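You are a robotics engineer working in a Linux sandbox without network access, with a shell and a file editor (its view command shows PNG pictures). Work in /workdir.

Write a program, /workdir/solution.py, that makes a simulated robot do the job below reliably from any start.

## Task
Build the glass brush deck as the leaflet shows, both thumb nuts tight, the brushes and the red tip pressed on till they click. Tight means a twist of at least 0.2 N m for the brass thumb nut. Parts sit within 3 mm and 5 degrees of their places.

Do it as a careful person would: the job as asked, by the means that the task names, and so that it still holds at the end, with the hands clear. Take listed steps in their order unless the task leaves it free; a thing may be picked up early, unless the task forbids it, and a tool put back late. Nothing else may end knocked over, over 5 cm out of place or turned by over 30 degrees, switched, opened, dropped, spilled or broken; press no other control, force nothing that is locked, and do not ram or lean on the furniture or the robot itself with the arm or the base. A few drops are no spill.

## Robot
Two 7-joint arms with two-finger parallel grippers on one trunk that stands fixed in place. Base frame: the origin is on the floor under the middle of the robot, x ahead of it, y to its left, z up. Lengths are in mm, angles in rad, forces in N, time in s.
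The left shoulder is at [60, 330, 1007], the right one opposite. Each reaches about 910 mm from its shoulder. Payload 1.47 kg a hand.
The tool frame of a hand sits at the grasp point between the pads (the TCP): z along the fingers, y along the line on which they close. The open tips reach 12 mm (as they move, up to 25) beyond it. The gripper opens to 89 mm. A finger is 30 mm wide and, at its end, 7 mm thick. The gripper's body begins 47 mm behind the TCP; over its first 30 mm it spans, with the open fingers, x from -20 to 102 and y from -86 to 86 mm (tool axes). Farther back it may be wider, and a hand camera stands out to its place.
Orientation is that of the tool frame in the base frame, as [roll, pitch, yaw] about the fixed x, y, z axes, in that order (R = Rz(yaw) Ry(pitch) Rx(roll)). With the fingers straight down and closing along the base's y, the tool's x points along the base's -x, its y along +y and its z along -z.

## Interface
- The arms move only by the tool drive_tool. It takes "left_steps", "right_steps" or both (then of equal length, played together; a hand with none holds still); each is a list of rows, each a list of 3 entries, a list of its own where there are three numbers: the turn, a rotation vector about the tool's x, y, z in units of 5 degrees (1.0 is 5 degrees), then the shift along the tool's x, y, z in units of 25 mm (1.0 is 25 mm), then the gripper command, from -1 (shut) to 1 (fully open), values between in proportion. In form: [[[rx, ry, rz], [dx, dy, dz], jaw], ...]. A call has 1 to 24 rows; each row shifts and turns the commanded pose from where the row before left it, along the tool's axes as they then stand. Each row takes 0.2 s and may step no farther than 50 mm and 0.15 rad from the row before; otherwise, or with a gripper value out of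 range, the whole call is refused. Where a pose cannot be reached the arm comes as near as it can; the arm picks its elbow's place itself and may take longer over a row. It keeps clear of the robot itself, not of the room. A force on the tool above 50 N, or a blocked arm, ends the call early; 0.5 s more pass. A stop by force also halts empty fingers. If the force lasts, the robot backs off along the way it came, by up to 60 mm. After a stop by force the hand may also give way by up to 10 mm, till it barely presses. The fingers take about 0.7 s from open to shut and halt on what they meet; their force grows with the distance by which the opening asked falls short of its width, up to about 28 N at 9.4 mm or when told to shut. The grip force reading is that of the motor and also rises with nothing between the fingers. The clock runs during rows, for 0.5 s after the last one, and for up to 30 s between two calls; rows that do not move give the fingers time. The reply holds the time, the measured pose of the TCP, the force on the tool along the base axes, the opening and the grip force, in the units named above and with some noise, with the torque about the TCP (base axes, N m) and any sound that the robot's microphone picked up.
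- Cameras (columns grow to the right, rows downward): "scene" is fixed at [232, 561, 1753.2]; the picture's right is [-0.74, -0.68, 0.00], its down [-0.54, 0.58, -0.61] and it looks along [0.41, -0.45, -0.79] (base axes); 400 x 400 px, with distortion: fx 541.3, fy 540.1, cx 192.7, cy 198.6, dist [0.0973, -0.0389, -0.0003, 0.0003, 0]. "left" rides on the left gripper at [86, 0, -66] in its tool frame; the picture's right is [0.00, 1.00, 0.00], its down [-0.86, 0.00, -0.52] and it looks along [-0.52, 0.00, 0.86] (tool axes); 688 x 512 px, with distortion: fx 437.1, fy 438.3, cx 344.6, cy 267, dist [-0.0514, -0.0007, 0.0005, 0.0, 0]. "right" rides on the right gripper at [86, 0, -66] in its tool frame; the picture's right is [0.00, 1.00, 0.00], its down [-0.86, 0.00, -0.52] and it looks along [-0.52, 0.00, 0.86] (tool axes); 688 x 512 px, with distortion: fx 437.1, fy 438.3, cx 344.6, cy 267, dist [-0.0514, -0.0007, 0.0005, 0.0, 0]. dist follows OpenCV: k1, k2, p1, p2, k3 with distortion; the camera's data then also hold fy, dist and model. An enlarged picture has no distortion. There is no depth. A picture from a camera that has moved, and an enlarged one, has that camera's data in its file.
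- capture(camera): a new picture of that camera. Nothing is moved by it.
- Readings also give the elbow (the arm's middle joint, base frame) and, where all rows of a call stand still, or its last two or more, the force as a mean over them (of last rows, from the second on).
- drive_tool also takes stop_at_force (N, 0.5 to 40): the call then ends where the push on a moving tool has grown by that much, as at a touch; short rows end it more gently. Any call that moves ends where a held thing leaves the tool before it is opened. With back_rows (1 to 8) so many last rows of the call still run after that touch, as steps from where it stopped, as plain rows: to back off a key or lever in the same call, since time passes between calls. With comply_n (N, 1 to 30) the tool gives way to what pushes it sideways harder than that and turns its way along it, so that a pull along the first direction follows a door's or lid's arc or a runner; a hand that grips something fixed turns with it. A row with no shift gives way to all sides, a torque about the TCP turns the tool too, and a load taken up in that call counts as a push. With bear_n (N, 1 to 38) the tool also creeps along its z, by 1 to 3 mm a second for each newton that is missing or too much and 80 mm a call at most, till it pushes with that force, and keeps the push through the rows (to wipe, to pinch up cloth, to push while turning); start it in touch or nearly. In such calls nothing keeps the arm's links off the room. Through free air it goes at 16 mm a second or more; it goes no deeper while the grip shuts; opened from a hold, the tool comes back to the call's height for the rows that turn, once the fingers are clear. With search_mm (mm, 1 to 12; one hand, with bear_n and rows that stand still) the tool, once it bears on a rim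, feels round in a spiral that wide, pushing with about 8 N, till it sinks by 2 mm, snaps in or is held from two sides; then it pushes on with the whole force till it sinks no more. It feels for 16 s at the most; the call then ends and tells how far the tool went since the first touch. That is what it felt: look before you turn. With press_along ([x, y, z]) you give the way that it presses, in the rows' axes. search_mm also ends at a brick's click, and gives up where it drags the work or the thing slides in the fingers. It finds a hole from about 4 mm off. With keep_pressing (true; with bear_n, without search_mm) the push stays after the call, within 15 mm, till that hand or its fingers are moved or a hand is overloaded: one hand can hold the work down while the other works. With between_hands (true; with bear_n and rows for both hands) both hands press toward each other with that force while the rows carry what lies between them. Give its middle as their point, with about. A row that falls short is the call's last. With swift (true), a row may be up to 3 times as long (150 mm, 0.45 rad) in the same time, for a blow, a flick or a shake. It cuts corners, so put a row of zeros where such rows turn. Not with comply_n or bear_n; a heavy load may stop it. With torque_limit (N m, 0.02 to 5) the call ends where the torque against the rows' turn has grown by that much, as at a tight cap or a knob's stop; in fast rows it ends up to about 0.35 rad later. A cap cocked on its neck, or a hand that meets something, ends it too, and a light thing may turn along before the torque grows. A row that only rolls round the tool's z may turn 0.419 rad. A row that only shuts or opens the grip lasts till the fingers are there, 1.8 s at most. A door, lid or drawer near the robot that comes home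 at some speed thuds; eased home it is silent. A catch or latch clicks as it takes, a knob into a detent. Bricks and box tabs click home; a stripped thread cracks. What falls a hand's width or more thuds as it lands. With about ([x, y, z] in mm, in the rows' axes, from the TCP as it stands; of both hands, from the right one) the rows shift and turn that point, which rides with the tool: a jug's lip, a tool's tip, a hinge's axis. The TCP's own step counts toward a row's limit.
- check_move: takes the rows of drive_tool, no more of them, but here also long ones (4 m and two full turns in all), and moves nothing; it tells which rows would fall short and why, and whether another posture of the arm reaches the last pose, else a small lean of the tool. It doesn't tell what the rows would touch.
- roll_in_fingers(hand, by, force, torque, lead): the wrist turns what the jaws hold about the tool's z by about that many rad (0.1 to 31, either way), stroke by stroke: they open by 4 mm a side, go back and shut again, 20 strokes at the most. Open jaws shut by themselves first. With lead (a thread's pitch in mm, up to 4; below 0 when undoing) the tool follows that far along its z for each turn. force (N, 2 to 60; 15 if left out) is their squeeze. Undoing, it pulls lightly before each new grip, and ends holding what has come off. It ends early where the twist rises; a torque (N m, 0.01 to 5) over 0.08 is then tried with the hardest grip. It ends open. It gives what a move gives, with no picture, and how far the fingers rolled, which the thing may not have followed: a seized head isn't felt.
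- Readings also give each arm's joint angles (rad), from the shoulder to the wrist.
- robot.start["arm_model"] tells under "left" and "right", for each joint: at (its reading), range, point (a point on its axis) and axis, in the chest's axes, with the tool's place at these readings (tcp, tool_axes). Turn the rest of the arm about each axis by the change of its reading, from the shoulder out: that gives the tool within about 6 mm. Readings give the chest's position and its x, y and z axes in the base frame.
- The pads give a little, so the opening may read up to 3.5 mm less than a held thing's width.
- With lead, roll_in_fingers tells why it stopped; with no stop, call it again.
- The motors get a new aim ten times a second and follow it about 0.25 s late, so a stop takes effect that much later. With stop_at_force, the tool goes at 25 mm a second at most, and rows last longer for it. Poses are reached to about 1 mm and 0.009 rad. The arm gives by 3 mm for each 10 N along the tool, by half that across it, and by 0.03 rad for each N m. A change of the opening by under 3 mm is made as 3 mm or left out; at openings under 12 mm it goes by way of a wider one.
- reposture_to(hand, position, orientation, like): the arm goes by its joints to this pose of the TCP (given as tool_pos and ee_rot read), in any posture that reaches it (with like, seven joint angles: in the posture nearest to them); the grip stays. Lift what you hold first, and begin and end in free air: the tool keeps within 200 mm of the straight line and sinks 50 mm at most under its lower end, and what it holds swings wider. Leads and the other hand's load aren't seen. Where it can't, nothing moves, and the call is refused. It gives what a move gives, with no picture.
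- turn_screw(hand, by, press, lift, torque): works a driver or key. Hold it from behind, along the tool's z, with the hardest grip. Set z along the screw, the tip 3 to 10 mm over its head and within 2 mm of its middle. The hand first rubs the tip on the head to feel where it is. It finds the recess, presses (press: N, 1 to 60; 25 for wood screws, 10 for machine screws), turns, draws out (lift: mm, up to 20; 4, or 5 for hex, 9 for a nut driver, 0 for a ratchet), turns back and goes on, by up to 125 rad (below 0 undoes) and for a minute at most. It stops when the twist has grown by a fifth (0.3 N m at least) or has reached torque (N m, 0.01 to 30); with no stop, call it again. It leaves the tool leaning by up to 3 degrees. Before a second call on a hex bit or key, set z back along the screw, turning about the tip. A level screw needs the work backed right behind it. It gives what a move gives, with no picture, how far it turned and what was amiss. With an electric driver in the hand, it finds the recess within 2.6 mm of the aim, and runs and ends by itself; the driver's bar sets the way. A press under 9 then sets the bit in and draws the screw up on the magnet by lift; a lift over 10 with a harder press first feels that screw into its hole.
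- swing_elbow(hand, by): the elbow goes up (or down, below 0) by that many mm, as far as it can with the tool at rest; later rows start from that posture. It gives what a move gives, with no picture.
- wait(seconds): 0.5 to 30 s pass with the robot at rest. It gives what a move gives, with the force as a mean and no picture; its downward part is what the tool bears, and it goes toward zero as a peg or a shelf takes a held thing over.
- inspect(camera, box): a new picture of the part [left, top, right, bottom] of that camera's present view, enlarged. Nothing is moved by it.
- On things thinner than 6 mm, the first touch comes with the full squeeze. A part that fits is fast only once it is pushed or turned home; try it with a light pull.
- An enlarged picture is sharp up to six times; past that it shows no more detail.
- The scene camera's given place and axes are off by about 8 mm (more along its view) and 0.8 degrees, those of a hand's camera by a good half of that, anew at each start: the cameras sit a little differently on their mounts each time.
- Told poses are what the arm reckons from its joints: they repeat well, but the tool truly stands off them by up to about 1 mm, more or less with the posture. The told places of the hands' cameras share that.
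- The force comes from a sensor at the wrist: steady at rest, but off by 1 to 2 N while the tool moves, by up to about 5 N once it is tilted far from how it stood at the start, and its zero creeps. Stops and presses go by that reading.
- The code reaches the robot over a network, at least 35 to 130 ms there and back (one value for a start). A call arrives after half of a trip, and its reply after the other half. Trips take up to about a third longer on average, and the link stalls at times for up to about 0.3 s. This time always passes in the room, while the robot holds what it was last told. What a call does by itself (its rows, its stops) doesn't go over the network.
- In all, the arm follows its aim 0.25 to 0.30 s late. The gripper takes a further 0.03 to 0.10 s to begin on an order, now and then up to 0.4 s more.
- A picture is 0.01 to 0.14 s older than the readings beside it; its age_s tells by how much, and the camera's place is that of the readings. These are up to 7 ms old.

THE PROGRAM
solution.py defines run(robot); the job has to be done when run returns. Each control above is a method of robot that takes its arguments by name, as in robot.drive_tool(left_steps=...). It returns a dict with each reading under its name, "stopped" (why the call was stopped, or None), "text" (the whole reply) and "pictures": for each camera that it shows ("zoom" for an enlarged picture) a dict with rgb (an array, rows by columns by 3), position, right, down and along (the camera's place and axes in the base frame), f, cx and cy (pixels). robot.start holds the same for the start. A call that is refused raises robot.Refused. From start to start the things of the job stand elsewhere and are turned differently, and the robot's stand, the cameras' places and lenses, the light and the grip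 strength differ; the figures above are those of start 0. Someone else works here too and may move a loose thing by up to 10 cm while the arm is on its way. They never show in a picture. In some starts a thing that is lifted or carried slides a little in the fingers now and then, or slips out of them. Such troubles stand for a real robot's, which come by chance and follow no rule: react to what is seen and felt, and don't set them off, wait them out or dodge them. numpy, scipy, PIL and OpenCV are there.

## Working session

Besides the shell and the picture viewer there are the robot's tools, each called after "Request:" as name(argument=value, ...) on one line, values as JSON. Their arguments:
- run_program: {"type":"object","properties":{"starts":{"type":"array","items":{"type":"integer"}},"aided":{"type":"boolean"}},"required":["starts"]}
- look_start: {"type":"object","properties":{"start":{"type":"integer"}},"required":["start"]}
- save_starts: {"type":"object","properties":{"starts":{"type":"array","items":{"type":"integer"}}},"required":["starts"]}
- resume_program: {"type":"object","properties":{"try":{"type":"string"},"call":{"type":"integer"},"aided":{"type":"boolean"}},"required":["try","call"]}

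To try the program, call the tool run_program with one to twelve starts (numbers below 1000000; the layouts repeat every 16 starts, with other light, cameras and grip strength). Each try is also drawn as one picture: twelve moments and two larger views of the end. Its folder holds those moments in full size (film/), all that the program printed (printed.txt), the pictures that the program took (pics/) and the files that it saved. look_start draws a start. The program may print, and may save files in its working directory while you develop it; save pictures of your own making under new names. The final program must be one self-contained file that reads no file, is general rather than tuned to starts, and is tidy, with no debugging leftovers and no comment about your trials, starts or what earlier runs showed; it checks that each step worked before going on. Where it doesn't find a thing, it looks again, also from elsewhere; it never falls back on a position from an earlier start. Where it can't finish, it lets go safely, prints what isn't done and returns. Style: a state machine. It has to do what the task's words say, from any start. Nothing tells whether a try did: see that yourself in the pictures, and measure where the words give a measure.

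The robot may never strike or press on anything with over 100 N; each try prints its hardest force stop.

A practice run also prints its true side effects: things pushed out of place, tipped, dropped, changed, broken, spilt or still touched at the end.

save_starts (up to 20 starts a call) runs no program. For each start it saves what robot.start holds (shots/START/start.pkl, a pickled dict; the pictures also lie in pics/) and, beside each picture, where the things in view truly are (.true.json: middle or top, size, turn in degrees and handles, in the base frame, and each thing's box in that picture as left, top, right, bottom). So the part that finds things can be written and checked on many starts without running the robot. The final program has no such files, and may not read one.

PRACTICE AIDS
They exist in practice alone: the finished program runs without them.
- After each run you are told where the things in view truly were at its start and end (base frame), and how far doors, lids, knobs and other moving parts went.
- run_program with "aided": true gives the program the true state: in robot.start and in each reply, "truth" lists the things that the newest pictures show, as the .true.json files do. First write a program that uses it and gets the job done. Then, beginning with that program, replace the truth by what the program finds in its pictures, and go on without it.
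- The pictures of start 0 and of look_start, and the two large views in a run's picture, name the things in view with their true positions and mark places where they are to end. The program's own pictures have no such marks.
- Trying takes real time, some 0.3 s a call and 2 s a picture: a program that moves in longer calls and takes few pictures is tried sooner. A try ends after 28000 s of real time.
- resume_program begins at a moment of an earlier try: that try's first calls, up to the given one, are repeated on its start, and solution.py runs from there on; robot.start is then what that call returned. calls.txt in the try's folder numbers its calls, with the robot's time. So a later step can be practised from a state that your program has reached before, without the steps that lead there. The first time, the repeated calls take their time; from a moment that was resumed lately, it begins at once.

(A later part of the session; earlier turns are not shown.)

View /workdir/dev/a.png

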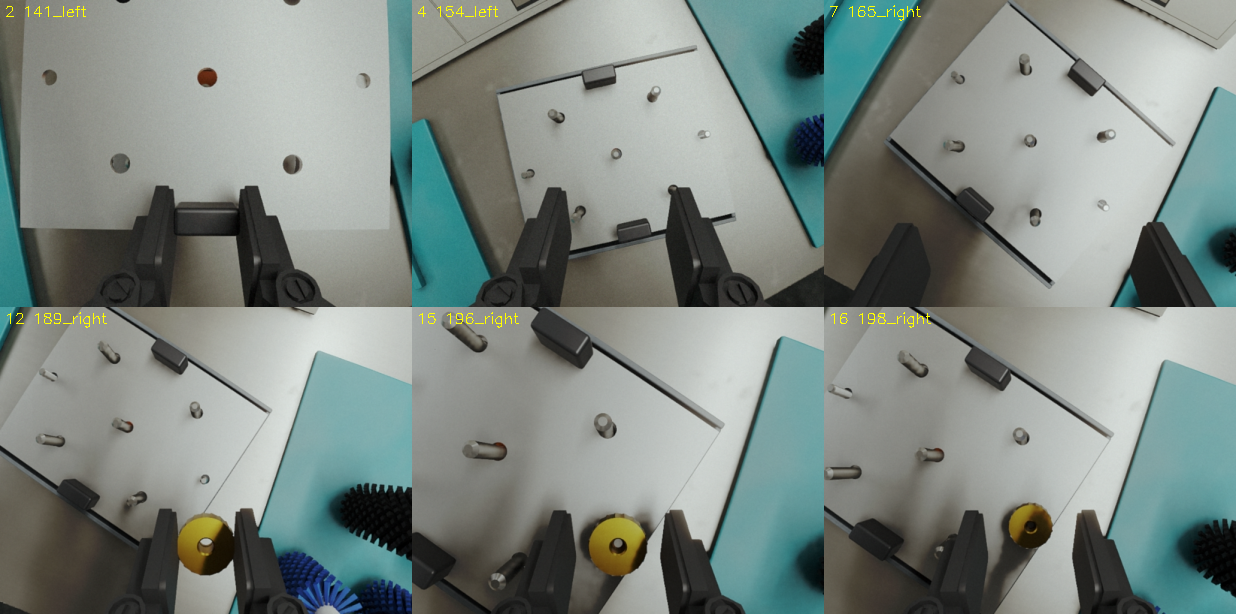

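```bash
cd /workdir; ls; ls dev runs; cat dev/p1_base.py
```

```text
__pycache__
dev
pics
runs
shots
solution.py
start0
dev:
M.pkl
a.png
b.png
build.sh
c.png
d.png
dv.py
kin.py
lib0.py
m1.py
mont.py
p1_base.py
p2_vis.py
p3_model.py
scenes.png
t1.py
t2.py
t3.py
t4.py
v0.py
x006.npy
x1.py
x2.py
x3.py
x4.py
x_common.py

runs:
002_start2
003_start2
004_start2
005_start2
006_start2
007_start2
008_start0
008_start1
008_start5
009_start0
009_start1
009_start5
010_start0
011_start0
012_start0
import cv2
import numpy as np
from scipy.optimize import least_squares
from scipy.spatial.transform import Rotation

UP = np.array([0.0, 0.0, 1.0])
SHOULDER = {'left': np.array([60.0, 330.0]), 'right': np.array([60.0, -330.0])}
CAMERA_AT = np.array([86.0, 0.0, -66.0])
CAMERA_TILT = 0.545
FULL_OPENING = 89.0


def turn(vector):
    return Rotation.from_rotvec(vector).as_matrix()


def turn_between(a, b):
    """Rotation vector, in the axes of a, that takes a to b."""
    return Rotation.from_matrix(a.T @ b).as_rotvec()


def attitude(heading, lean):
    """Tool axes with level jaws, the fingers leaning towards `heading`, the camera on that side."""
    return turn(UP * heading) @ np.diag([1.0, -1.0, -1.0]) @ turn([0.0, lean, 0.0])


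def at(xy, z):
    return np.array([xy[0], xy[1], z], float)


def wrap(angle, period=2 * np.pi):
    return (angle + period / 2) % period - period / 2


def placed(pose, points):
    """Points of a thing's own frame in the base frame; pose is x, y, yaw."""
    return np.asarray(points, float) @ turn(UP * pose[2]).T + at(pose, 0.0)


def axes_of(pose):
    lean = turn([pose[4], pose[5], 0.0]) if len(pose) > 4 else np.eye(3)
    return lean @ turn(UP * pose[2])


class Hand:
    """One arm with its gripper and camera."""

    def __init__(self, robot, side):
        self.robot, self.side = robot, side
        self.mount = np.zeros(6)
        self.jaw = 1.0
        self.aim = np.eye(3)
        self.read(robot.start)

    def read(self, reply):
        self.reply = reply
        self.pos = np.array(reply[self.side + '_tool_pos'], float)
        self.rot = Rotation.from_euler('xyz', reply[self.side + '_ee_rot']).as_matrix()
        self.force = np.array(reply.get(self.side + '_mean force', reply[self.side + '_ft_force']), float)
        self.moment = np.array(reply[self.side + '_moment'], float)
        self.width = reply[self.side + '_gripper_width']
        self.joints = np.array(reply[self.side + '_joint angles'])
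        if np.linalg.norm(turn_between(self.aim, self.rot)) > 0.014:
            self.aim = self.rot
        return reply

    def bearing(self, point):
        d = np.asarray(point)[:2] - SHOULDER[self.side]
        return np.arctan2(d[1], d[0])

    def row(self, shift=(0, 0, 0), spin=(0, 0, 0)):
        return [[float(v) for v in np.degrees(spin) / 5], [float(v) / 25 for v in shift], float(self.jaw)]

    def drive(self, rows, **options):
        return self.read(self.robot.drive_tool(**{self.side + '_steps': rows}, **options))

    def go(self, pos, rot=None, step=35.0, rest=1, **options):
        """Straight move; returns why it stopped, or None."""
        rot = self.aim if rot is None else rot
        shift, spin = np.asarray(pos, float) - self.pos, turn_between(self.aim, rot)
        count = int(max(1, np.ceil(np.linalg.norm(shift) / step), np.ceil(np.linalg.norm(spin) / 0.13)))
        rows = [self.row((self.aim @ turn(spin * k / count)).T @ shift / count, spin / count) for k in range(count)]
        rows += [self.row()] * rest
        self.aim = rot
        for first in range(0, len(rows), 24):
            if self.drive(rows[first:first + 24], **options)['stopped']:
                break
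        self.aim = rot if np.linalg.norm(turn_between(rot, self.rot)) < 0.014 else self.rot
        return self.reply['stopped']

    def reposture(self, pos, rot):
        """Goes to a pose by the joints, with the elbow up."""
        sign = 1 if self.side == 'right' else -1
        bearing, heading = self.bearing(pos), np.arctan2(rot[0, 1], -rot[1, 1])
        like = [sign * bearing, 0.3, 0.0, 1.9, 0.0, 0.6, sign * wrap(bearing - heading)]
        self.aim = rot
        self.read(self.robot.reposture_to(
            hand=self.side, position=[float(v) for v in pos], like=[float(v) for v in like],
            orientation=[float(v) for v in Rotation.from_matrix(rot).as_euler('xyz')]))

    def set_jaws(self, opening, rest=1):
        self.jaw = float(np.clip(2 * opening / FULL_OPENING - 1, -1, 1))
        self.drive([self.row()] * (1 + rest))

    def viewpoint(self, target, distance, heading, lean):
        rot = attitude(heading, lean)
        along = rot @ np.array([-np.sin(CAMERA_TILT), 0.0, np.cos(CAMERA_TILT)])
        return np.asarray(target, float) - distance * along - rot @ CAMERA_AT, rot

    def look(self):
        return View(self.robot.capture(camera=self.side)['pictures'][self.side], self.mount)


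class View:
    """A picture and its camera, whose told place is corrected by `mount` (turn, shift)."""

    def __init__(self, picture, mount):
        self.picture = picture
        self.rgb = picture['rgb'].astype(np.float32)
        self.size = np.array(self.rgb.shape[1::-1])
        self.focal = np.array([picture['f'], picture.get('fy', picture['f'])])
        self.centre = np.array([picture['cx'], picture['cy']])
        self.dist = np.array(picture.get('dist', np.zeros(5)), float)
        self.remount(mount)

    def remount(self, mount):
        told = np.array([self.picture[k] for k in ('right', 'down', 'along')], float).T
        self.pos = np.array(self.picture['position'], float) + told @ mount[3:6]
        self.axes = told @ turn(mount[:3])
        return self

    def project(self, points):
        local = (np.asarray(points, float) - self.pos) @ self.axes
        depth = np.maximum(local[..., 2], 1.0)
        x, y = np.clip(local[..., 0] / depth, -1.5, 1.5), np.clip(local[..., 1] / depth, -1.5, 1.5)
        k1, k2, p1, p2, k3 = self.dist
        r2 = x * x + y * y
        radial = 1 + r2 * (k1 + r2 * (k2 + r2 * k3))
        bent = np.stack([x * radial + 2 * p1 * x * y + p2 * (r2 + 2 * x * x),
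                         y * radial + 2 * p2 * x * y + p1 * (r2 + 2 * y * y)], -1)
        return bent * self.focal + self.centre

    def inside(self, pixels, margin=0.0):
        return np.all((pixels >= margin) & (pixels <= self.size - 1 - margin), -1)

    def sample(self, pixels):
        grid = np.asarray(pixels, np.float32)
        return cv2.remap(self.rgb, grid[..., 0], grid[..., 1], cv2.INTER_LINEAR, borderMode=cv2.BORDER_REPLICATE)
```

```bash
cd /workdir/dev; cat p2_vis.py p3_model.py
```

```text
    def plan(self, centre, half, z, cell):
        """The picture laid on the level plane at height z: colours, what is in view, and each cell's place."""
        ticks = np.arange(-half, half + cell / 2, cell)
        gx, gy = np.meshgrid(centre[0] + ticks, centre[1] + ticks)
        grid = np.stack([gx, gy, np.full_like(gx, z)], -1)
        pixels = self.project(grid)
        return self.sample(pixels), self.inside(pixels, 2), grid

    def edges(self, outline, pose, reach):
        """Looks across an outline for its edge: which points have one, where, and the way across."""
        points, normals = outline.at(pose)
        pixels = self.project(points)
        along = self.project(points + np.cross(UP, normals) * 0.2) - pixels
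        along /= np.linalg.norm(along, axis=1, keepdims=True) + 1e-9
        across = np.stack([-along[:, 1], along[:, 0]], 1)
        across *= np.sign(np.sum(across * (self.project(points + normals * 0.2) - pixels), 1))[:, None]
        scale = self.focal[0] / np.linalg.norm(points - self.pos, axis=1).mean()
        span = max(2.0, reach * scale)
        steps = np.arange(-np.ceil(span) - 2, np.ceil(span) + 2.1, 0.5)
        line = pixels[:, None] + steps[None, :, None] * across[:, None]
        profile = sum(self.sample(line + k * along[:, None]) for k in (-1.0, 0.0, 1.0)) / 3
        profile = cv2.GaussianBlur(profile, (7, 1), 1.2)
        slope = profile[:, 2:] - profile[:, :-2]
        strength = np.linalg.norm(slope, axis=2) / np.sqrt(3)
        strength *= outline.sign[:, None] * slope.sum(2) >= 0
        before, here, after, steps = strength[:, :-2], strength[:, 1:-1], strength[:, 2:], steps[2:-2]
        peaks = np.where((here >= before) & (here > after) & (np.abs(steps) <= span), here, 0.0)
        best = np.argmax(np.sqrt(peaks) * np.exp(-0.5 * (steps / span) ** 2), 1)
        a, b, c = (v[np.arange(len(best)), best] for v in (before, here, after))
        offset = steps[best] + 0.25 * np.clip((a - c) / np.minimum(a - 2 * b + c, -1e-6), -1, 1)
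        seen = self.inside(pixels, span + 3)
        found = seen & (peaks[np.arange(len(best)), best] > 2.5)
        return seen, found, pixels + offset[:, None] * across, across


class Outline:
    """Level edges of a thing: points, their outward normals, and whether it is brighter (+1) or darker (-1) outside."""

    def __init__(self, points, normals, sign):
        self.points, self.normals = np.asarray(points, float), np.asarray(normals, float)
        self.sign = np.broadcast_to(sign, len(self.points)).astype(float)

    def __add__(self, other):
        return Outline(np.vstack([self.points, other.points]), np.vstack([self.normals, other.normals]),
                       np.r_[self.sign, other.sign])

    def at(self, pose):
        """pose is x, y, yaw, the height of the thing's own zero and, if it leans, its turn about x and y."""
        axes = axes_of(pose)
        return self.points @ axes.T + at(pose, pose[3]), self.normals @ axes.T


def rings(centres, radius, z, sign=0, count=24):
    angles = np.arange(count) * 2 * np.pi / count
    normals = np.stack([np.cos(angles), np.sin(angles), np.zeros(count)], 1)
    return Outline(np.vstack([at(c, z) + radius * normals for c in centres]), np.tile(normals, (len(centres), 1)), sign)


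def box(half_x, half_y, z, sign=0, centre=(0, 0), margin=5.0, gap=3.0):
    points, normals = [], []
    for normal, reach, half in (((1, 0), half_x, half_y), ((0, 1), half_y, half_x)):
        for side in (1, -1):
            out = at(normal, 0) * side
            for s in np.linspace(margin - half, half - margin, max(3, int(2 * (half - margin) / gap))):
                points.append(at(centre, z) + reach * out + s * np.cross(UP, out))
                normals.append(out)
    return Outline(points, normals, sign)


def search(view, outline, centre, half, yaws=(0.0,), cell=1.0, count=1, rise=0.0):
    """Best places (score, pose) of an outline within `half` of `centre`, by the directions of edges."""
    pad = int(np.ceil(np.linalg.norm(outline.points[:, :2], axis=1).max() / cell)) + 1
    rgb, shown, grid = view.plan(centre, (int(half / cell) + pad) * cell, outline.points[:, 2].mean() + rise, cell)
    rgb = cv2.GaussianBlur(rgb, (0, 0), 0.9)
    gx, gy = cv2.Sobel(rgb, -1, 1, 0) / 8, cv2.Sobel(rgb, -1, 0, 1) / 8
    energy = (gx * gx + gy * gy).mean(2) + 16.0
    field = np.dstack([(gx * gx - gy * gy).mean(2) / energy, (2 * gx * gy).mean(2) / energy,
                       gx.mean(2) / np.sqrt(energy), gy.mean(2) / np.sqrt(energy)]) * shown[..., None]
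    signed = outline.sign != 0
    scores = []
    for yaw in yaws:
        points, n = outline.at([0, 0, yaw, 0])
        weights = np.stack([(n[:, 0] ** 2 - n[:, 1] ** 2) * ~signed, 2 * n[:, 0] * n[:, 1] * ~signed,
                            n[:, 0] * outline.sign, n[:, 1] * outline.sign], 1) / len(n)
        kernel = np.zeros((2 * pad + 1, 2 * pad + 1, 4), np.float32)
        cells = np.rint(points[:, :2] / cell).astype(int) + pad
        np.add.at(kernel, (cells[:, 1], cells[:, 0]), weights)
        scores.append(cv2.matchTemplate(field.astype(np.float32), kernel, cv2.TM_CCORR))
    which, score = np.argmax(scores, 0), np.max(scores, 0)
    places = []
    for _ in range(count):
        row, col = np.unravel_index(np.argmax(score), score.shape)
        places.append((float(score[row, col]), np.r_[grid[row + pad, col + pad, :2], yaws[which[row, col]], rise]))
        cv2.circle(score, (int(col), int(row)), int(16 / cell), -1.0, -1)
    return places


def gaps(view, outline, pose, edges):
    _, found, pixels, across = edges
    return np.sum((view.project(outline.at(pose)[0][found]) - pixels[found]) * across[found], 1)


def fit(view, outline, pose, free=(0, 1), reaches=(3.0, 1.5, 1.0)):
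    """Draws an outline onto the picture's edges. Gives the pose and the share of the outline that matches."""
    pose = np.array(pose, float)
    free = list(free)
    unit = np.array([1.0, 1.0, 0.01, 1.0, 0.02, 0.02])[free]
    for reach in reaches:
        edges = view.edges(outline, pose, reach)
        if edges[1].sum() < 10:
            return pose, 0.0

        def moved(change):
            new = pose.copy()
            new[free] += change * unit
            return new

        soft = 0.35 * reach * view.focal[0] / 437.0 + 0.2
        pose = moved(least_squares(lambda c: np.r_[gaps(view, outline, moved(c), edges), 0.05 * c],
                                   np.zeros(len(free)), loss='cauchy', f_scale=soft).x)
    scale = view.focal[0] / np.linalg.norm(outline.at(pose)[0].mean(0) - view.pos)
    return pose, float(np.sum(np.abs(gaps(view, outline, pose, edges)) < max(0.45 * scale, 0.8)) / len(outline.points))


def pin_down(view, outline, guess, rises=(0.0,)):
    """Exact pose of a large thing near `guess`, and the share of its outline that matches."""
    yaws = guess[2] + np.radians(np.arange(-2, 2.1, 0.8))
    hits = [search(view, outline, guess, 7, yaws, 0.8, rise=guess[3] + rise)[0] for rise in rises]
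    _, pose = max(hits, key=lambda hit: hit[0])
    return fit(view, outline, pose, (0, 1, 2, 3), (1.8, 1.2, 1.0))


def solve_mount(views, outline, poses):
    """The camera's correction from several views of one thing, given its pose as each view has it."""
    unit = np.array([0.002] * 3 + [1.0] * 5 + [0.01])
    state = np.r_[np.zeros(6), np.median(poses, 0)[:3]] / unit
    edges = [view.edges(outline, pose, 1.2) for view, pose in zip(views, poses)]

    def misfits(x):
        x = x * unit
        return [gaps(v.remount(x[:6]), outline, np.r_[x[6:], 0], e) for v, e in zip(views, edges)]

    for soft in (4.0, 1.0, 0.5):
        state = least_squares(lambda x: np.concatenate(misfits(x) + [0.05 * x[:6]]), state, loss='cauchy', f_scale=soft).x
    shares = [np.sum(np.abs(gap) < 1.2) / len(outline.points) for gap in misfits(state)]
    return (state * unit)[:6], np.r_[(state * unit)[6:], 0], np.array(shares)


MIDDLE = [(0.0, 0.0)]
SPINDLES = [(0.0, 0.0), (42.0, -42.0), (42.0, 42.0), (-42.0, -42.0), (-42.0, 42.0)]
STUDS = [(0.0, -78.0), (0.0, 78.0)]
BOARD_Z, FLOOR_Z, RIM_Z, DECK_Z, STUD_Z, SPINDLE_Z = 748.0, 758.0, 778.0, 781.0, 797.0, 808.0
CASE = box(81.8, 93.8, RIM_Z - 0.4) + box(78.2, 90.2, RIM_Z - 0.4, 1) + rings(STUDS, 9.0, RIM_Z, 0, 20)
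PLATE = box(74, 92, 3.0) + rings(SPINDLES, 4.5, 3.0, 1, 16) + rings(STUDS, 3.5, 3.0, 1, 12)
WHEEL = rings(MIDDLE, 28.6, 7.0, 1, 48) + rings(MIDDLE, 25.4, 8.0, -1, 48) + rings(MIDDLE, 4.3, 19.0, 1, 20)
NUT = rings(MIDDLE, 13.1, 15.0, 0, 32) + rings(MIDDLE, 3.8, 15.0, 1, 16)
TIP = rings(MIDDLE, 14.1, 12.0, 0, 32)
SHORT = rings(MIDDLE, 8.9, 99.5, -1, 32)
TALL = rings(MIDDLE, 8.9, 129.5, -1, 32)
ALL_YAWS = np.radians(np.arange(-90, 90, 2.0))
LEAN = CAMERA_TILT
CORNER = np.array([-15.0, 0.0, 25.0])

DECK = box(81.8, 93.8, RIM_Z - 0.4) + box(74, 92, DECK_Z) + rings(SPINDLES, 4.5, DECK_Z, 1, 12)
```

```bash
cd /workdir/dev; cat x_common.py; echo ------; cat x1.py; echo ------; cat x3.py; echo -----; cat x4.py; cat build.sh; cat dv.py; cat mont.py; cat kin.py
```

```text
np.set_printoptions(suppress=True,precision=2,linewidth=170)
def st(H,tag):
    r=H.reply; extra={k:v for k,v in r.items() if k not in ('text','pictures','t') and not k.startswith(('left_','right_','chest')) and 'joints allow' not in k and not k.startswith('stopped in') and v is not None}; extra={k:str(v)[:150] for k,v in extra.items()}
    print(f"{r['t']:.0f} {tag}",H.pos,'F',H.force.round(1),'M',H.moment,'w',H.width,r[H.side+'_gripper_force'],extra or '')
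def park(H):
    H.reposture([520,330 if H.side=='left' else -330,1020],attitude(0,LEAN))
def calibrate(H):
    c=np.array([700,-10,RIM_Z]); b=H.bearing(c); side=np.array([-np.sin(b),np.cos(b),0]); fw=np.array([np.cos(b),np.sin(b),0])
    V=[];poses=[];p=None
    for d,off,h in ((340,70*side,0),(340,-70*side,0),(220,-15*fw,0),(280,0,0.8),(280,0,-0.8)):
        pos,r=H.viewpoint(c+off,d,b+h,LEAN); H.reposture(pos,r); H.drive([H.row()]); v=H.look()
        sc,p=search(v,CASE,c,120,ALL_YAWS,2.0)[0]
        p,q=pin_down(v,CASE,p,(-12,-8,-4,0,4,8,12)); V.append(v); poses.append(p); c=at(p,RIM_Z)
    H.mount,p,sh=solve_mount(V,CASE,poses); print('mount',H.side,[round(float(x),5) for x in H.mount],p,sh); return p
def pinch_pose(axis,zlow,heading,lean,inset):
    R=attitude(heading,lean)
    return at(axis,zlow)-inset*np.array([np.cos(heading),np.sin(heading),0])-R@CORNER,R
def settle(H,local,target,tol=0.4):
    for k in range(5):
        err=np.asarray(target)-(H.pos+H.rot@local)
        if np.linalg.norm(err[:2])<tol and abs(err[2])<1: break
        H.go(H.pos+err*(1 if k<1 else 0.7))
    print('  settle',k,err)
def pick(H,O,guess,foot,pinch,opening,inset=7,heading=None,top=20):
    h=H.bearing(guess) if heading is None else heading
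    H.jaw=2*opening/89-1
    H.go(*H.viewpoint(at(guess,foot+top),170,h,LEAN)); v=H.look()
    sc,p=search(v,O,guess,25,rise=foot)[0]; p,q=fit(v,O,p); print('found',round(sc,2),p,q)
    pos,R=pinch_pose(p,foot+pinch,h,LEAN,inset)
    H.go(pos+UP*(top-pinch+6),R); settle(H,np.zeros(3),pos+UP*(top-pinch+6))
    H.go(pos,stop_at_force=6); st(H,'down')
    H.set_jaws(0,2); st(H,'shut')
    v=H.look(); p2,q=fit(v,O,p); print('gripped',p2,q, 'tool y',(H.rot.T@(at(p2,foot)-H.pos)))
    return H.rot.T@(at(p2,foot)-H.pos), H.aim
def inhand(H,v,O,local):
    g=H.pos+H.rot@local; p,q=fit(v,O,[g[0],g[1],0,g[2]],(0,1)); p3,q3=fit(v,O,p,(0,1,3)); print('inhand',p[[0,1,3]]-g,round(q,2),p3[[0,1,3]]-g,round(q3,2))
------
def run(robot):
    L, R = Hand(robot,'left'), Hand(robot,'right')
    park(L); park(R)
    case=calibrate(L); park(L)
    L.go(*L.viewpoint([680,290,757],330,0,LEAN)); v=L.look()
    ws=[p for s,p in search(v,WHEEL,(650,290),150,count=5,rise=BOARD_Z)]
    ws.sort(key=lambda p:v.sample(v.project(np.array([[[p[0]+18,p[1],756]]])))[0,0,2])
    for w,sp in zip(ws,SPINDLES):
        local,Rg=pick(L,WHEEL,w,BOARD_Z,10,40)
        L.go(L.pos+UP*75); st(L,'lifted')
        t=placed(case,[at(sp,SPINDLE_Z+12)])[0]; Rp=attitude(L.bearing(t),LEAN)
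        L.go(t-Rp@local-30*Rp[:,0]*[1,1,0],Rp); v=L.look(); inhand(L,v,WHEEL,local)
        case,q=pin_down(v,CASE,case*[1,1,1,0]); print('case',case,q)
        t=placed(case,[at(sp,SPINDLE_Z+4)])[0]; settle(L,local,t); st(L,'over')
        L.go(L.pos-UP*20,stop_at_force=5); st(L,'in')
        L.go(L.pos-UP*42,stop_at_force=5); st(L,'seat'); print('foot',L.pos+L.rot@local-at(t,0))
        L.set_jaws(36); st(L,'open')
        L.go(L.pos+UP*70); st(L,'up')
    L.go(*L.viewpoint(at(case,778),240,L.bearing(case),LEAN)); L.look(); park(L)
------
def run(robot):
    np.set_printoptions(precision=3)
    L, R = Hand(robot,'left'), Hand(robot,'right')
    L.mount=np.array([-0.00316, 0.00816, -0.00407, -0.90142, 4.01322, 7.85112])
    case=np.array([730.69,-22.88,-0.26,0])
    L.jaw=2*46/89-1
    L.go(*L.viewpoint([770,280,759],230,0,LEAN)); v=L.look()
    sc,p=search(v,PLATE,(780,280),60,ALL_YAWS,2.0,rise=756)[0]; p,q=pin_down(v,PLATE,p); print(p,q); p[3]=756
    tab=placed(p,[[-66,0,759]])[0]
    pos,Rg=pinch_pose(tab,761,p[2],LEAN,8)
    L.go(pos+UP*30,Rg); settle(L,np.zeros(3),pos+UP*30)
    L.go(pos,stop_at_force=6,rest=3); st(L,'down')
    L.set_jaws(0,3); st(L,'shut'); v=L.look(); g,q=fit(v,PLATE,p,(0,1,2)); print(g,q)
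    local=L.rot.T@(at(g,756)-L.pos); rel=L.rot.T@axes_of(g)
    L.go(L.pos+UP*70)
    Rp=axes_of(case)@rel.T
    L.go(at(case,826)-Rp@local,Rp); st(L,'above'); v=L.look()
    def now():
        A=L.rot@rel; yaw=np.arctan2(A[1,0],A[0,0]); tl=Rotation.from_matrix(A@turn(-UP*yaw)).as_rotvec(); c=L.pos+L.rot@local
        return np.array([c[0],c[1],yaw,c[2],tl[0],tl[1]])
    print(now(),fit(v,PLATE,now(),(0,1,2,3,4,5)))
    settle(L,local,at(case,812)); v=L.look(); print(now(),fit(v,PLATE,now(),(0,1,2,3,4,5)))
    L.go(L.pos-UP*20,stop_at_force=6); st(L,'in'); print(now())
    L.go(L.pos-UP*20,stop_at_force=6); st(L,'seat'); print(now())
    L.set_jaws(44); L.go(L.pos+UP*50)
    L.go(*L.viewpoint(at(case,778),240,L.bearing(case),LEAN)); v=L.look(); print(pin_down(v,DECK,case),pin_down(v,PLATE,np.r_[case[:3],778])); park(L)
    global CASE
    CASE=DECK
    R.jaw=1
    case=calibrate(R); park(R)
    local,Rg=pick(R,NUT,np.array([572,-226.]),BOARD_Z,2.5,44,top=15)
    R.go(R.pos+UP*120); st(R,'lifted')
    t=placed(case,[at(STUDS[0],SPINDLE_Z+15)])[0]; Rp=attitude(R.bearing(t),LEAN)
    R.go(t-Rp@local-30*Rp[:,0]*[1,1,0]+UP*45,Rp); v=R.look(); inhand(R,v,NUT,local)
    case,q=pin_down(v,DECK,case*[1,1,1,0]); print('case',case,q)
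    t=placed(case,[at(STUDS[0],STUD_Z+4)])[0]; settle(R,local,t); st(R,'over'); R.look()
    R.go(R.pos-UP*20,stop_at_force=4); st(R,'in'); print('foot',R.pos+R.rot@local-at(t,0)); R.look()
    R.set_jaws(40); st(R,'open'); v=R.look(); inhand(R,v,NUT,local)
    R.go(R.pos+UP*40); R.look()
-----
def run(robot):
    np.set_printoptions(precision=3)
    L, R = Hand(robot,'left'), Hand(robot,'right')
    R.mount=np.array([0.00348, 0.00468, 0.00356, -0.681, -1.86604, 3.53222])
    case=np.array([731.333,-25.407,-0.261,0])
    R.jaw=2*40/89-1
    t=placed(case,[at(STUDS[0],787.7)])[0]
    b=R.bearing(t); Rv=attitude(b-1.3,0)
    R.reposture(t+UP*70,Rv); st(R,'vert'); print(R.joints)
    v=R.look(); print(t,fit(v,NUT,[t[0],t[1],0,787.7],(0,1)),fit(v,NUT,[t[0],t[1],0,787.7],(0,1,3)))
    R.go(t+UP*48); settle(R,np.zeros(3),t+UP*48)
    R.go(t+UP*(25+4),stop_at_force=5); st(R,'down'); R.look()
    for k in range(3):
        r=R.read(robot.roll_in_fingers(hand='right',by=20,force=15,torque=0.3,lead=1.0)); st(R,'roll'); print(r['text'].split('chest axes')[1][60:], R.joints)
        v=R.look(); print(fit(v,NUT,[t[0],t[1],0,R.pos[2]-29],(0,1,3)),pin_down(v,DECK,case))
#!/bin/bash
cd /workdir/dev; cat p[0-9]_*.py "$@" > ../solution.py; python3 -m py_compile ../solution.py
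import sys,glob,json,os
sys.path.insert(0,'/workdir/dev')
for _f in sorted(glob.glob('/workdir/dev/p[0-9]_*.py')): pass
exec(compile(''.join(open(f).read() for f in sorted(glob.glob('/workdir/dev/p[0-9]_*.py'))),'core','exec'))
np.set_printoptions(suppress=True,precision=2,linewidth=170)
def pics(run,kind=None):
    out=[]
    for f in sorted(glob.glob(f'/workdir/runs/{run}*/pics/*.json')):
        b=os.path.basename(f)
        if b.startswith('000') or 'true' in b or (kind and kind not in b): continue
        d=json.load(open(f)); d['rgb']=cv2.imread(f[:-5]+'.png')[...,::-1].copy(); d['name']=b[:-5]; out.append(d)
    return out
def truth(s):
    return [(t['name'],np.array(t['centre']),np.radians(t['yaw']+90)) for t in json.load(open(f'/workdir/shots/{s}/pics/000_scene.true.json'))['things']]
def draw(view,items,sc=2,crop=None):
    im=cv2.resize(view.rgb.astype(np.uint8)[...,::-1],None,fx=sc,fy=sc,interpolation=cv2.INTER_CUBIC)
    for pts,col in items:
        if pts.shape[1]==3: pts=view.project(pts)
        for u,v in pts: cv2.circle(im,(int(round((u+.5)*sc-.5)),int(round((v+.5)*sc-.5))),1 if sc>2 else 0,col,-1)
    if crop: im=im[crop[1]*sc:crop[3]*sc,crop[0]*sc:crop[2]*sc]
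    return im
def sheet(ims,cols,name='a'):
    ims=list(ims); h=max(i.shape[0] for i in ims); w=max(i.shape[1] for i in ims)
    ims=[cv2.copyMakeBorder(i,0,h-i.shape[0],0,w-i.shape[1],cv2.BORDER_CONSTANT) for i in ims]
    while len(ims)%cols: ims.append(np.zeros_like(ims[0]))
    cv2.imwrite(f'/workdir/dev/{name}.png',np.vstack([np.hstack(ims[i:i+cols]) for i in range(0,len(ims),cols)]))
import cv2,glob,sys,os,numpy as np
# usage: mont.py run out cols scale idx...
run,out,cols,sc=sys.argv[1],sys.argv[2],int(sys.argv[3]),float(sys.argv[4])
d=glob.glob(f'/workdir/runs/{run}*')[0]
fs=sorted(f for f in glob.glob(d+'/pics/*.png') if not os.path.basename(f).startswith('000'))
sel=sys.argv[5:]
if sel:
    idx=[]
    for s in sel:
        if ':' in s:
            a,b=s.split(':'); idx+=list(range(len(fs)))[slice(int(a) if a else None,int(b) if b else None)]
        else: idx.append(int(s))
else: idx=range(len(fs))
W,H=int(688*sc),int(512*sc); ims=[]
for i in idx:
    im=cv2.resize(cv2.imread(fs[i]),(W,H),interpolation=cv2.INTER_AREA if sc<1 else cv2.INTER_CUBIC)
    cv2.putText(im,f'{i} '+os.path.basename(fs[i])[:-4],(4,16),0,0.5,(0,255,255),1); ims.append(im)
while len(ims)%cols: ims.append(np.zeros_like(ims[0]))
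cv2.imwrite(f'/workdir/dev/{out}.png',np.vstack([np.hstack(ims[i:i+cols]) for i in range(0,len(ims),cols)]))
print(len(fs),'pictures')
import numpy as np, pickle
from scipy.spatial.transform import Rotation as Rot
from scipy.optimize import least_squares
d=pickle.load(open('/workdir/shots/0/start.pkl','rb'))
AM=d['arm_model']; CH=np.array([0,0,1007.])
def fk(side,q):
    m=AM[side]; R=np.eye(3); t=np.zeros(3); pts=[]
    for a,p,ax,qq in zip(m['at'],m['point'],m['axis'],q):
        p=np.array(p); ax=np.array(ax); ax=ax/np.linalg.norm(ax)
        pts.append(R@p+t+CH)
        Rj=Rot.from_rotvec(ax*(qq-a)).as_matrix()
        t=t+R@(p-Rj@p); R=R@Rj
    return R@np.array(m['tcp'])+t+CH, R@np.array(m['tool_axes']).T, pts
def ik(side,p,R,q0,w=0.01):
    rg=np.array(AM[side]['range']); q0=np.array(q0,float)
    def f(q):
        pp,RR,_=fk(side,q)
        return np.r_[(pp-p),200*Rot.from_matrix(R.T@RR).as_rotvec(),w*(q-q0)*np.array([0,0,10,0,0,0,0])]
    s=least_squares(f,np.clip(q0,rg[:,0]+.01,rg[:,1]-.01),bounds=(rg[:,0],rg[:,1]))
    return s.x,np.linalg.norm(s.fun[:6])
if __name__=='__main__':
    def Rz(a): return Rot.from_rotvec([0,0,a]).as_matrix()
    def tool(az,lean): return Rz(az)@np.diag([1.,-1,-1])@Rot.from_rotvec([0,lean,0]).as_matrix()
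    print(tool(0,0.5)[:,2])
    for side,sg in (('right',-1),('left',1)):
        for p,lean in [((560,sg*300,950),0),((700,0,800),0),((700,0,800),0.5),((780,-sg*60,800),0.5),((780,-sg*60,950),0.5),((570,sg*300,760),0.5),((570,sg*220,760),0.5)]:
            p=np.array(p,float); az=np.arctan2(p[1]-sg*330,p[0]-60)
            q,e=ik(side,p,tool(az,lean),[-sg*az,sg*0.6,0,1.3,0,1,0])
            print(side,p,lean,round(az,2),q.round(2),round(e,2),fk(side,q)[2][3].round())
```

Request:
resume_program(try="012_start0", call=166)

```text
start 0: the program ran to its end; ended at 403 s after 14 calls; force stops 0; side effects: none; picture: runs/013_start0/film.png
truly, at the start (base frame, mm): brush deck case middle [731.0, -24.0, 774.0], turned -105.0 degrees; orange drive wheel middle [659.0, 280.0, 758.0], turned -94.0 degrees; white drive wheel middle [666.0, 369.0, 758.0], turned -94.0 degrees; white drive wheel middle [653.0, 191.0, 758.0], turned -94.0 degrees; white drive wheel middle [586.0, 330.0, 758.0], turned -94.0 degrees; white drive wheel middle [579.0, 242.0, 758.0], turned -94.0 degrees; deck plate middle [779.0, 271.0, 767.0], turned -94.0 degrees; tall black glass brush middle [732.0, -250.0, 814.0], turned -90.0 degrees; short blue glass brush middle [652.0, -208.0, 799.0], turned -90.0 degrees; short blue glass brush middle [653.0, -296.0, 799.0], turned -90.0 degrees; short blue glass brush middle [653.0, -384.0, 799.0], turned -90.0 degrees; short blue glass brush middle [733.0, -340.0, 799.0], turned -90.0 degrees; red brush tip middle [573.0, -296.0, 760.0], turned -90.0 degrees; brass thumb nut middle [572.0, -226.0, 756.0], turned -90.0 degrees; brass thumb nut middle [573.0, -366.0, 756.0], turned -90.0 degrees; brush board middle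 [708.0, -295.0, 753.0], turned -90.0 degrees
truly, at the end (base frame, mm): brush deck case middle [731.0, -24.0, 774.0], turned -105.0 degrees; orange drive wheel middle [731.0, -25.0, 768.0], turned -118.0 degrees; white drive wheel middle [783.0, 5.0, 768.0], turned -123.0 degrees; white drive wheel middle [680.0, -55.0, 768.0], turned -113.0 degrees; white drive wheel middle [702.0, 27.0, 768.0], turned -120.0 degrees; white drive wheel middle [761.0, -76.0, 768.0], turned -115.0 degrees; deck plate middle [732.0, -25.0, 789.0], turned -105.0 degrees; tall black glass brush middle [732.0, -250.0, 814.0], turned -90.0 degrees; short blue glass brush middle [652.0, -208.0, 799.0], turned -90.0 degrees; short blue glass brush middle [653.0, -296.0, 799.0], turned -90.0 degrees; short blue glass brush middle [653.0, -384.0, 799.0], turned -90.0 degrees; short blue glass brush middle [733.0, -340.0, 799.0], turned -90.0 degrees; red brush tip middle [573.0, -296.0, 760.0], turned -90.0 degrees; brass thumb nut middle [711.0, -100.0, 789.0], turned -110.0 degrees; brass thumb nut middle [573.0, -366.0, 756.0], turned -90.0 degrees; brush board middle [708.0, -295.0, 753.0], turned -90.0 degrees
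239 vert [ 711.5 -101.5  857.6] F [-0.8  0.8 -0.2] M [-0.11 -0.13  0.  ] w 40.3 0.1 
[ 0.361  0.927 -0.047  0.97   0.04   1.246  1.285]
[ 711.205 -100.765  787.7  ] (array([711.375, -98.97 ,   0.   , 787.7  ]), 0.7291666666666666) (array([710.897, -98.314,   0.   , 786.711]), 0.7291666666666666)
  settle 3 [-0.295 -0.265 -0.   ]
246 down [ 710.7 -101.2  816.6] F [-0.8  0.1  0.1] M [-0.01 -0.12  0.01] w 40.3 0.1 
307 roll [711.4 -99.8 815. ] F [-0.9  0.  -0.1] M [ 0.01 -0.13  0.01] w 38.4 0.0 {'fingers rolled': '17.279', 'strokes': '7'}
s rolled: 17.279
strokes: 7 [ 0.536  0.997 -0.37   1.019  0.34   1.178  2.73 ]
(array([713.786, -99.657,   0.   , 783.751]), 0.7916666666666666) (array([733.687, -25.217,  -0.257,   0.024]), 0.16188524590163936)
367 roll [710.7 -99.7 812.7] F [-0.7  0.4  0.1] M [-0.03 -0.1   0.01] w 38.4 0.0 {'fingers rolled': '15.708', 'strokes': '6'}
s rolled: 15.708
strokes: 6 [ 0.555  0.99  -0.391  1.049  0.349  1.154  2.731]
(array([713.812, -99.827,   0.   , 781.244]), 0.7916666666666666) (array([733.59 , -25.469,  -0.258,   0.145]), 0.2336065573770492)
402 roll [710.9 -99.8 812.4] F [-0.4  0.  -0. ] M [ 0.03 -0.09  0.  ] w 38.4 0.0 {'stopped': 'the twist at the wrist rose to the torque asked for', 'fingers rolled': '5.201', 'strokes': '4'}
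s rolled: 5.201
strokes: 4
stopped: the twist at the wrist rose to the torque asked for [ 0.393  0.956 -0.091  1.054  0.077  1.126  1.075]
(array([710.44 , -98.894,   0.   , 780.966]), 0.7708333333333334) (array([730.661, -24.235,  -0.262,  -0.196]), 0.1557377049180328)
```

```bash
cd /workdir/dev; python3 mont.py 013 a 3 0.6; cat ../runs/013_start0/calls.txt | tail -15 | cut -c1-200
```

```text
6 pictures
166 237.2 s capture
167 239.4 s reposture_to
168 239.6 s capture
169 240.8 s drive_tool
170 241.9 s drive_tool
171 243.0 s drive_tool
172 244.1 s drive_tool
173 245.7 s drive_tool
174 245.9 s capture
175 306.9 s roll_in_fingers
176 307.1 s capture
177 367.2 s roll_in_fingers
178 367.4 s capture
179 402.4 s roll_in_fingers
180 402.6 s capture
```

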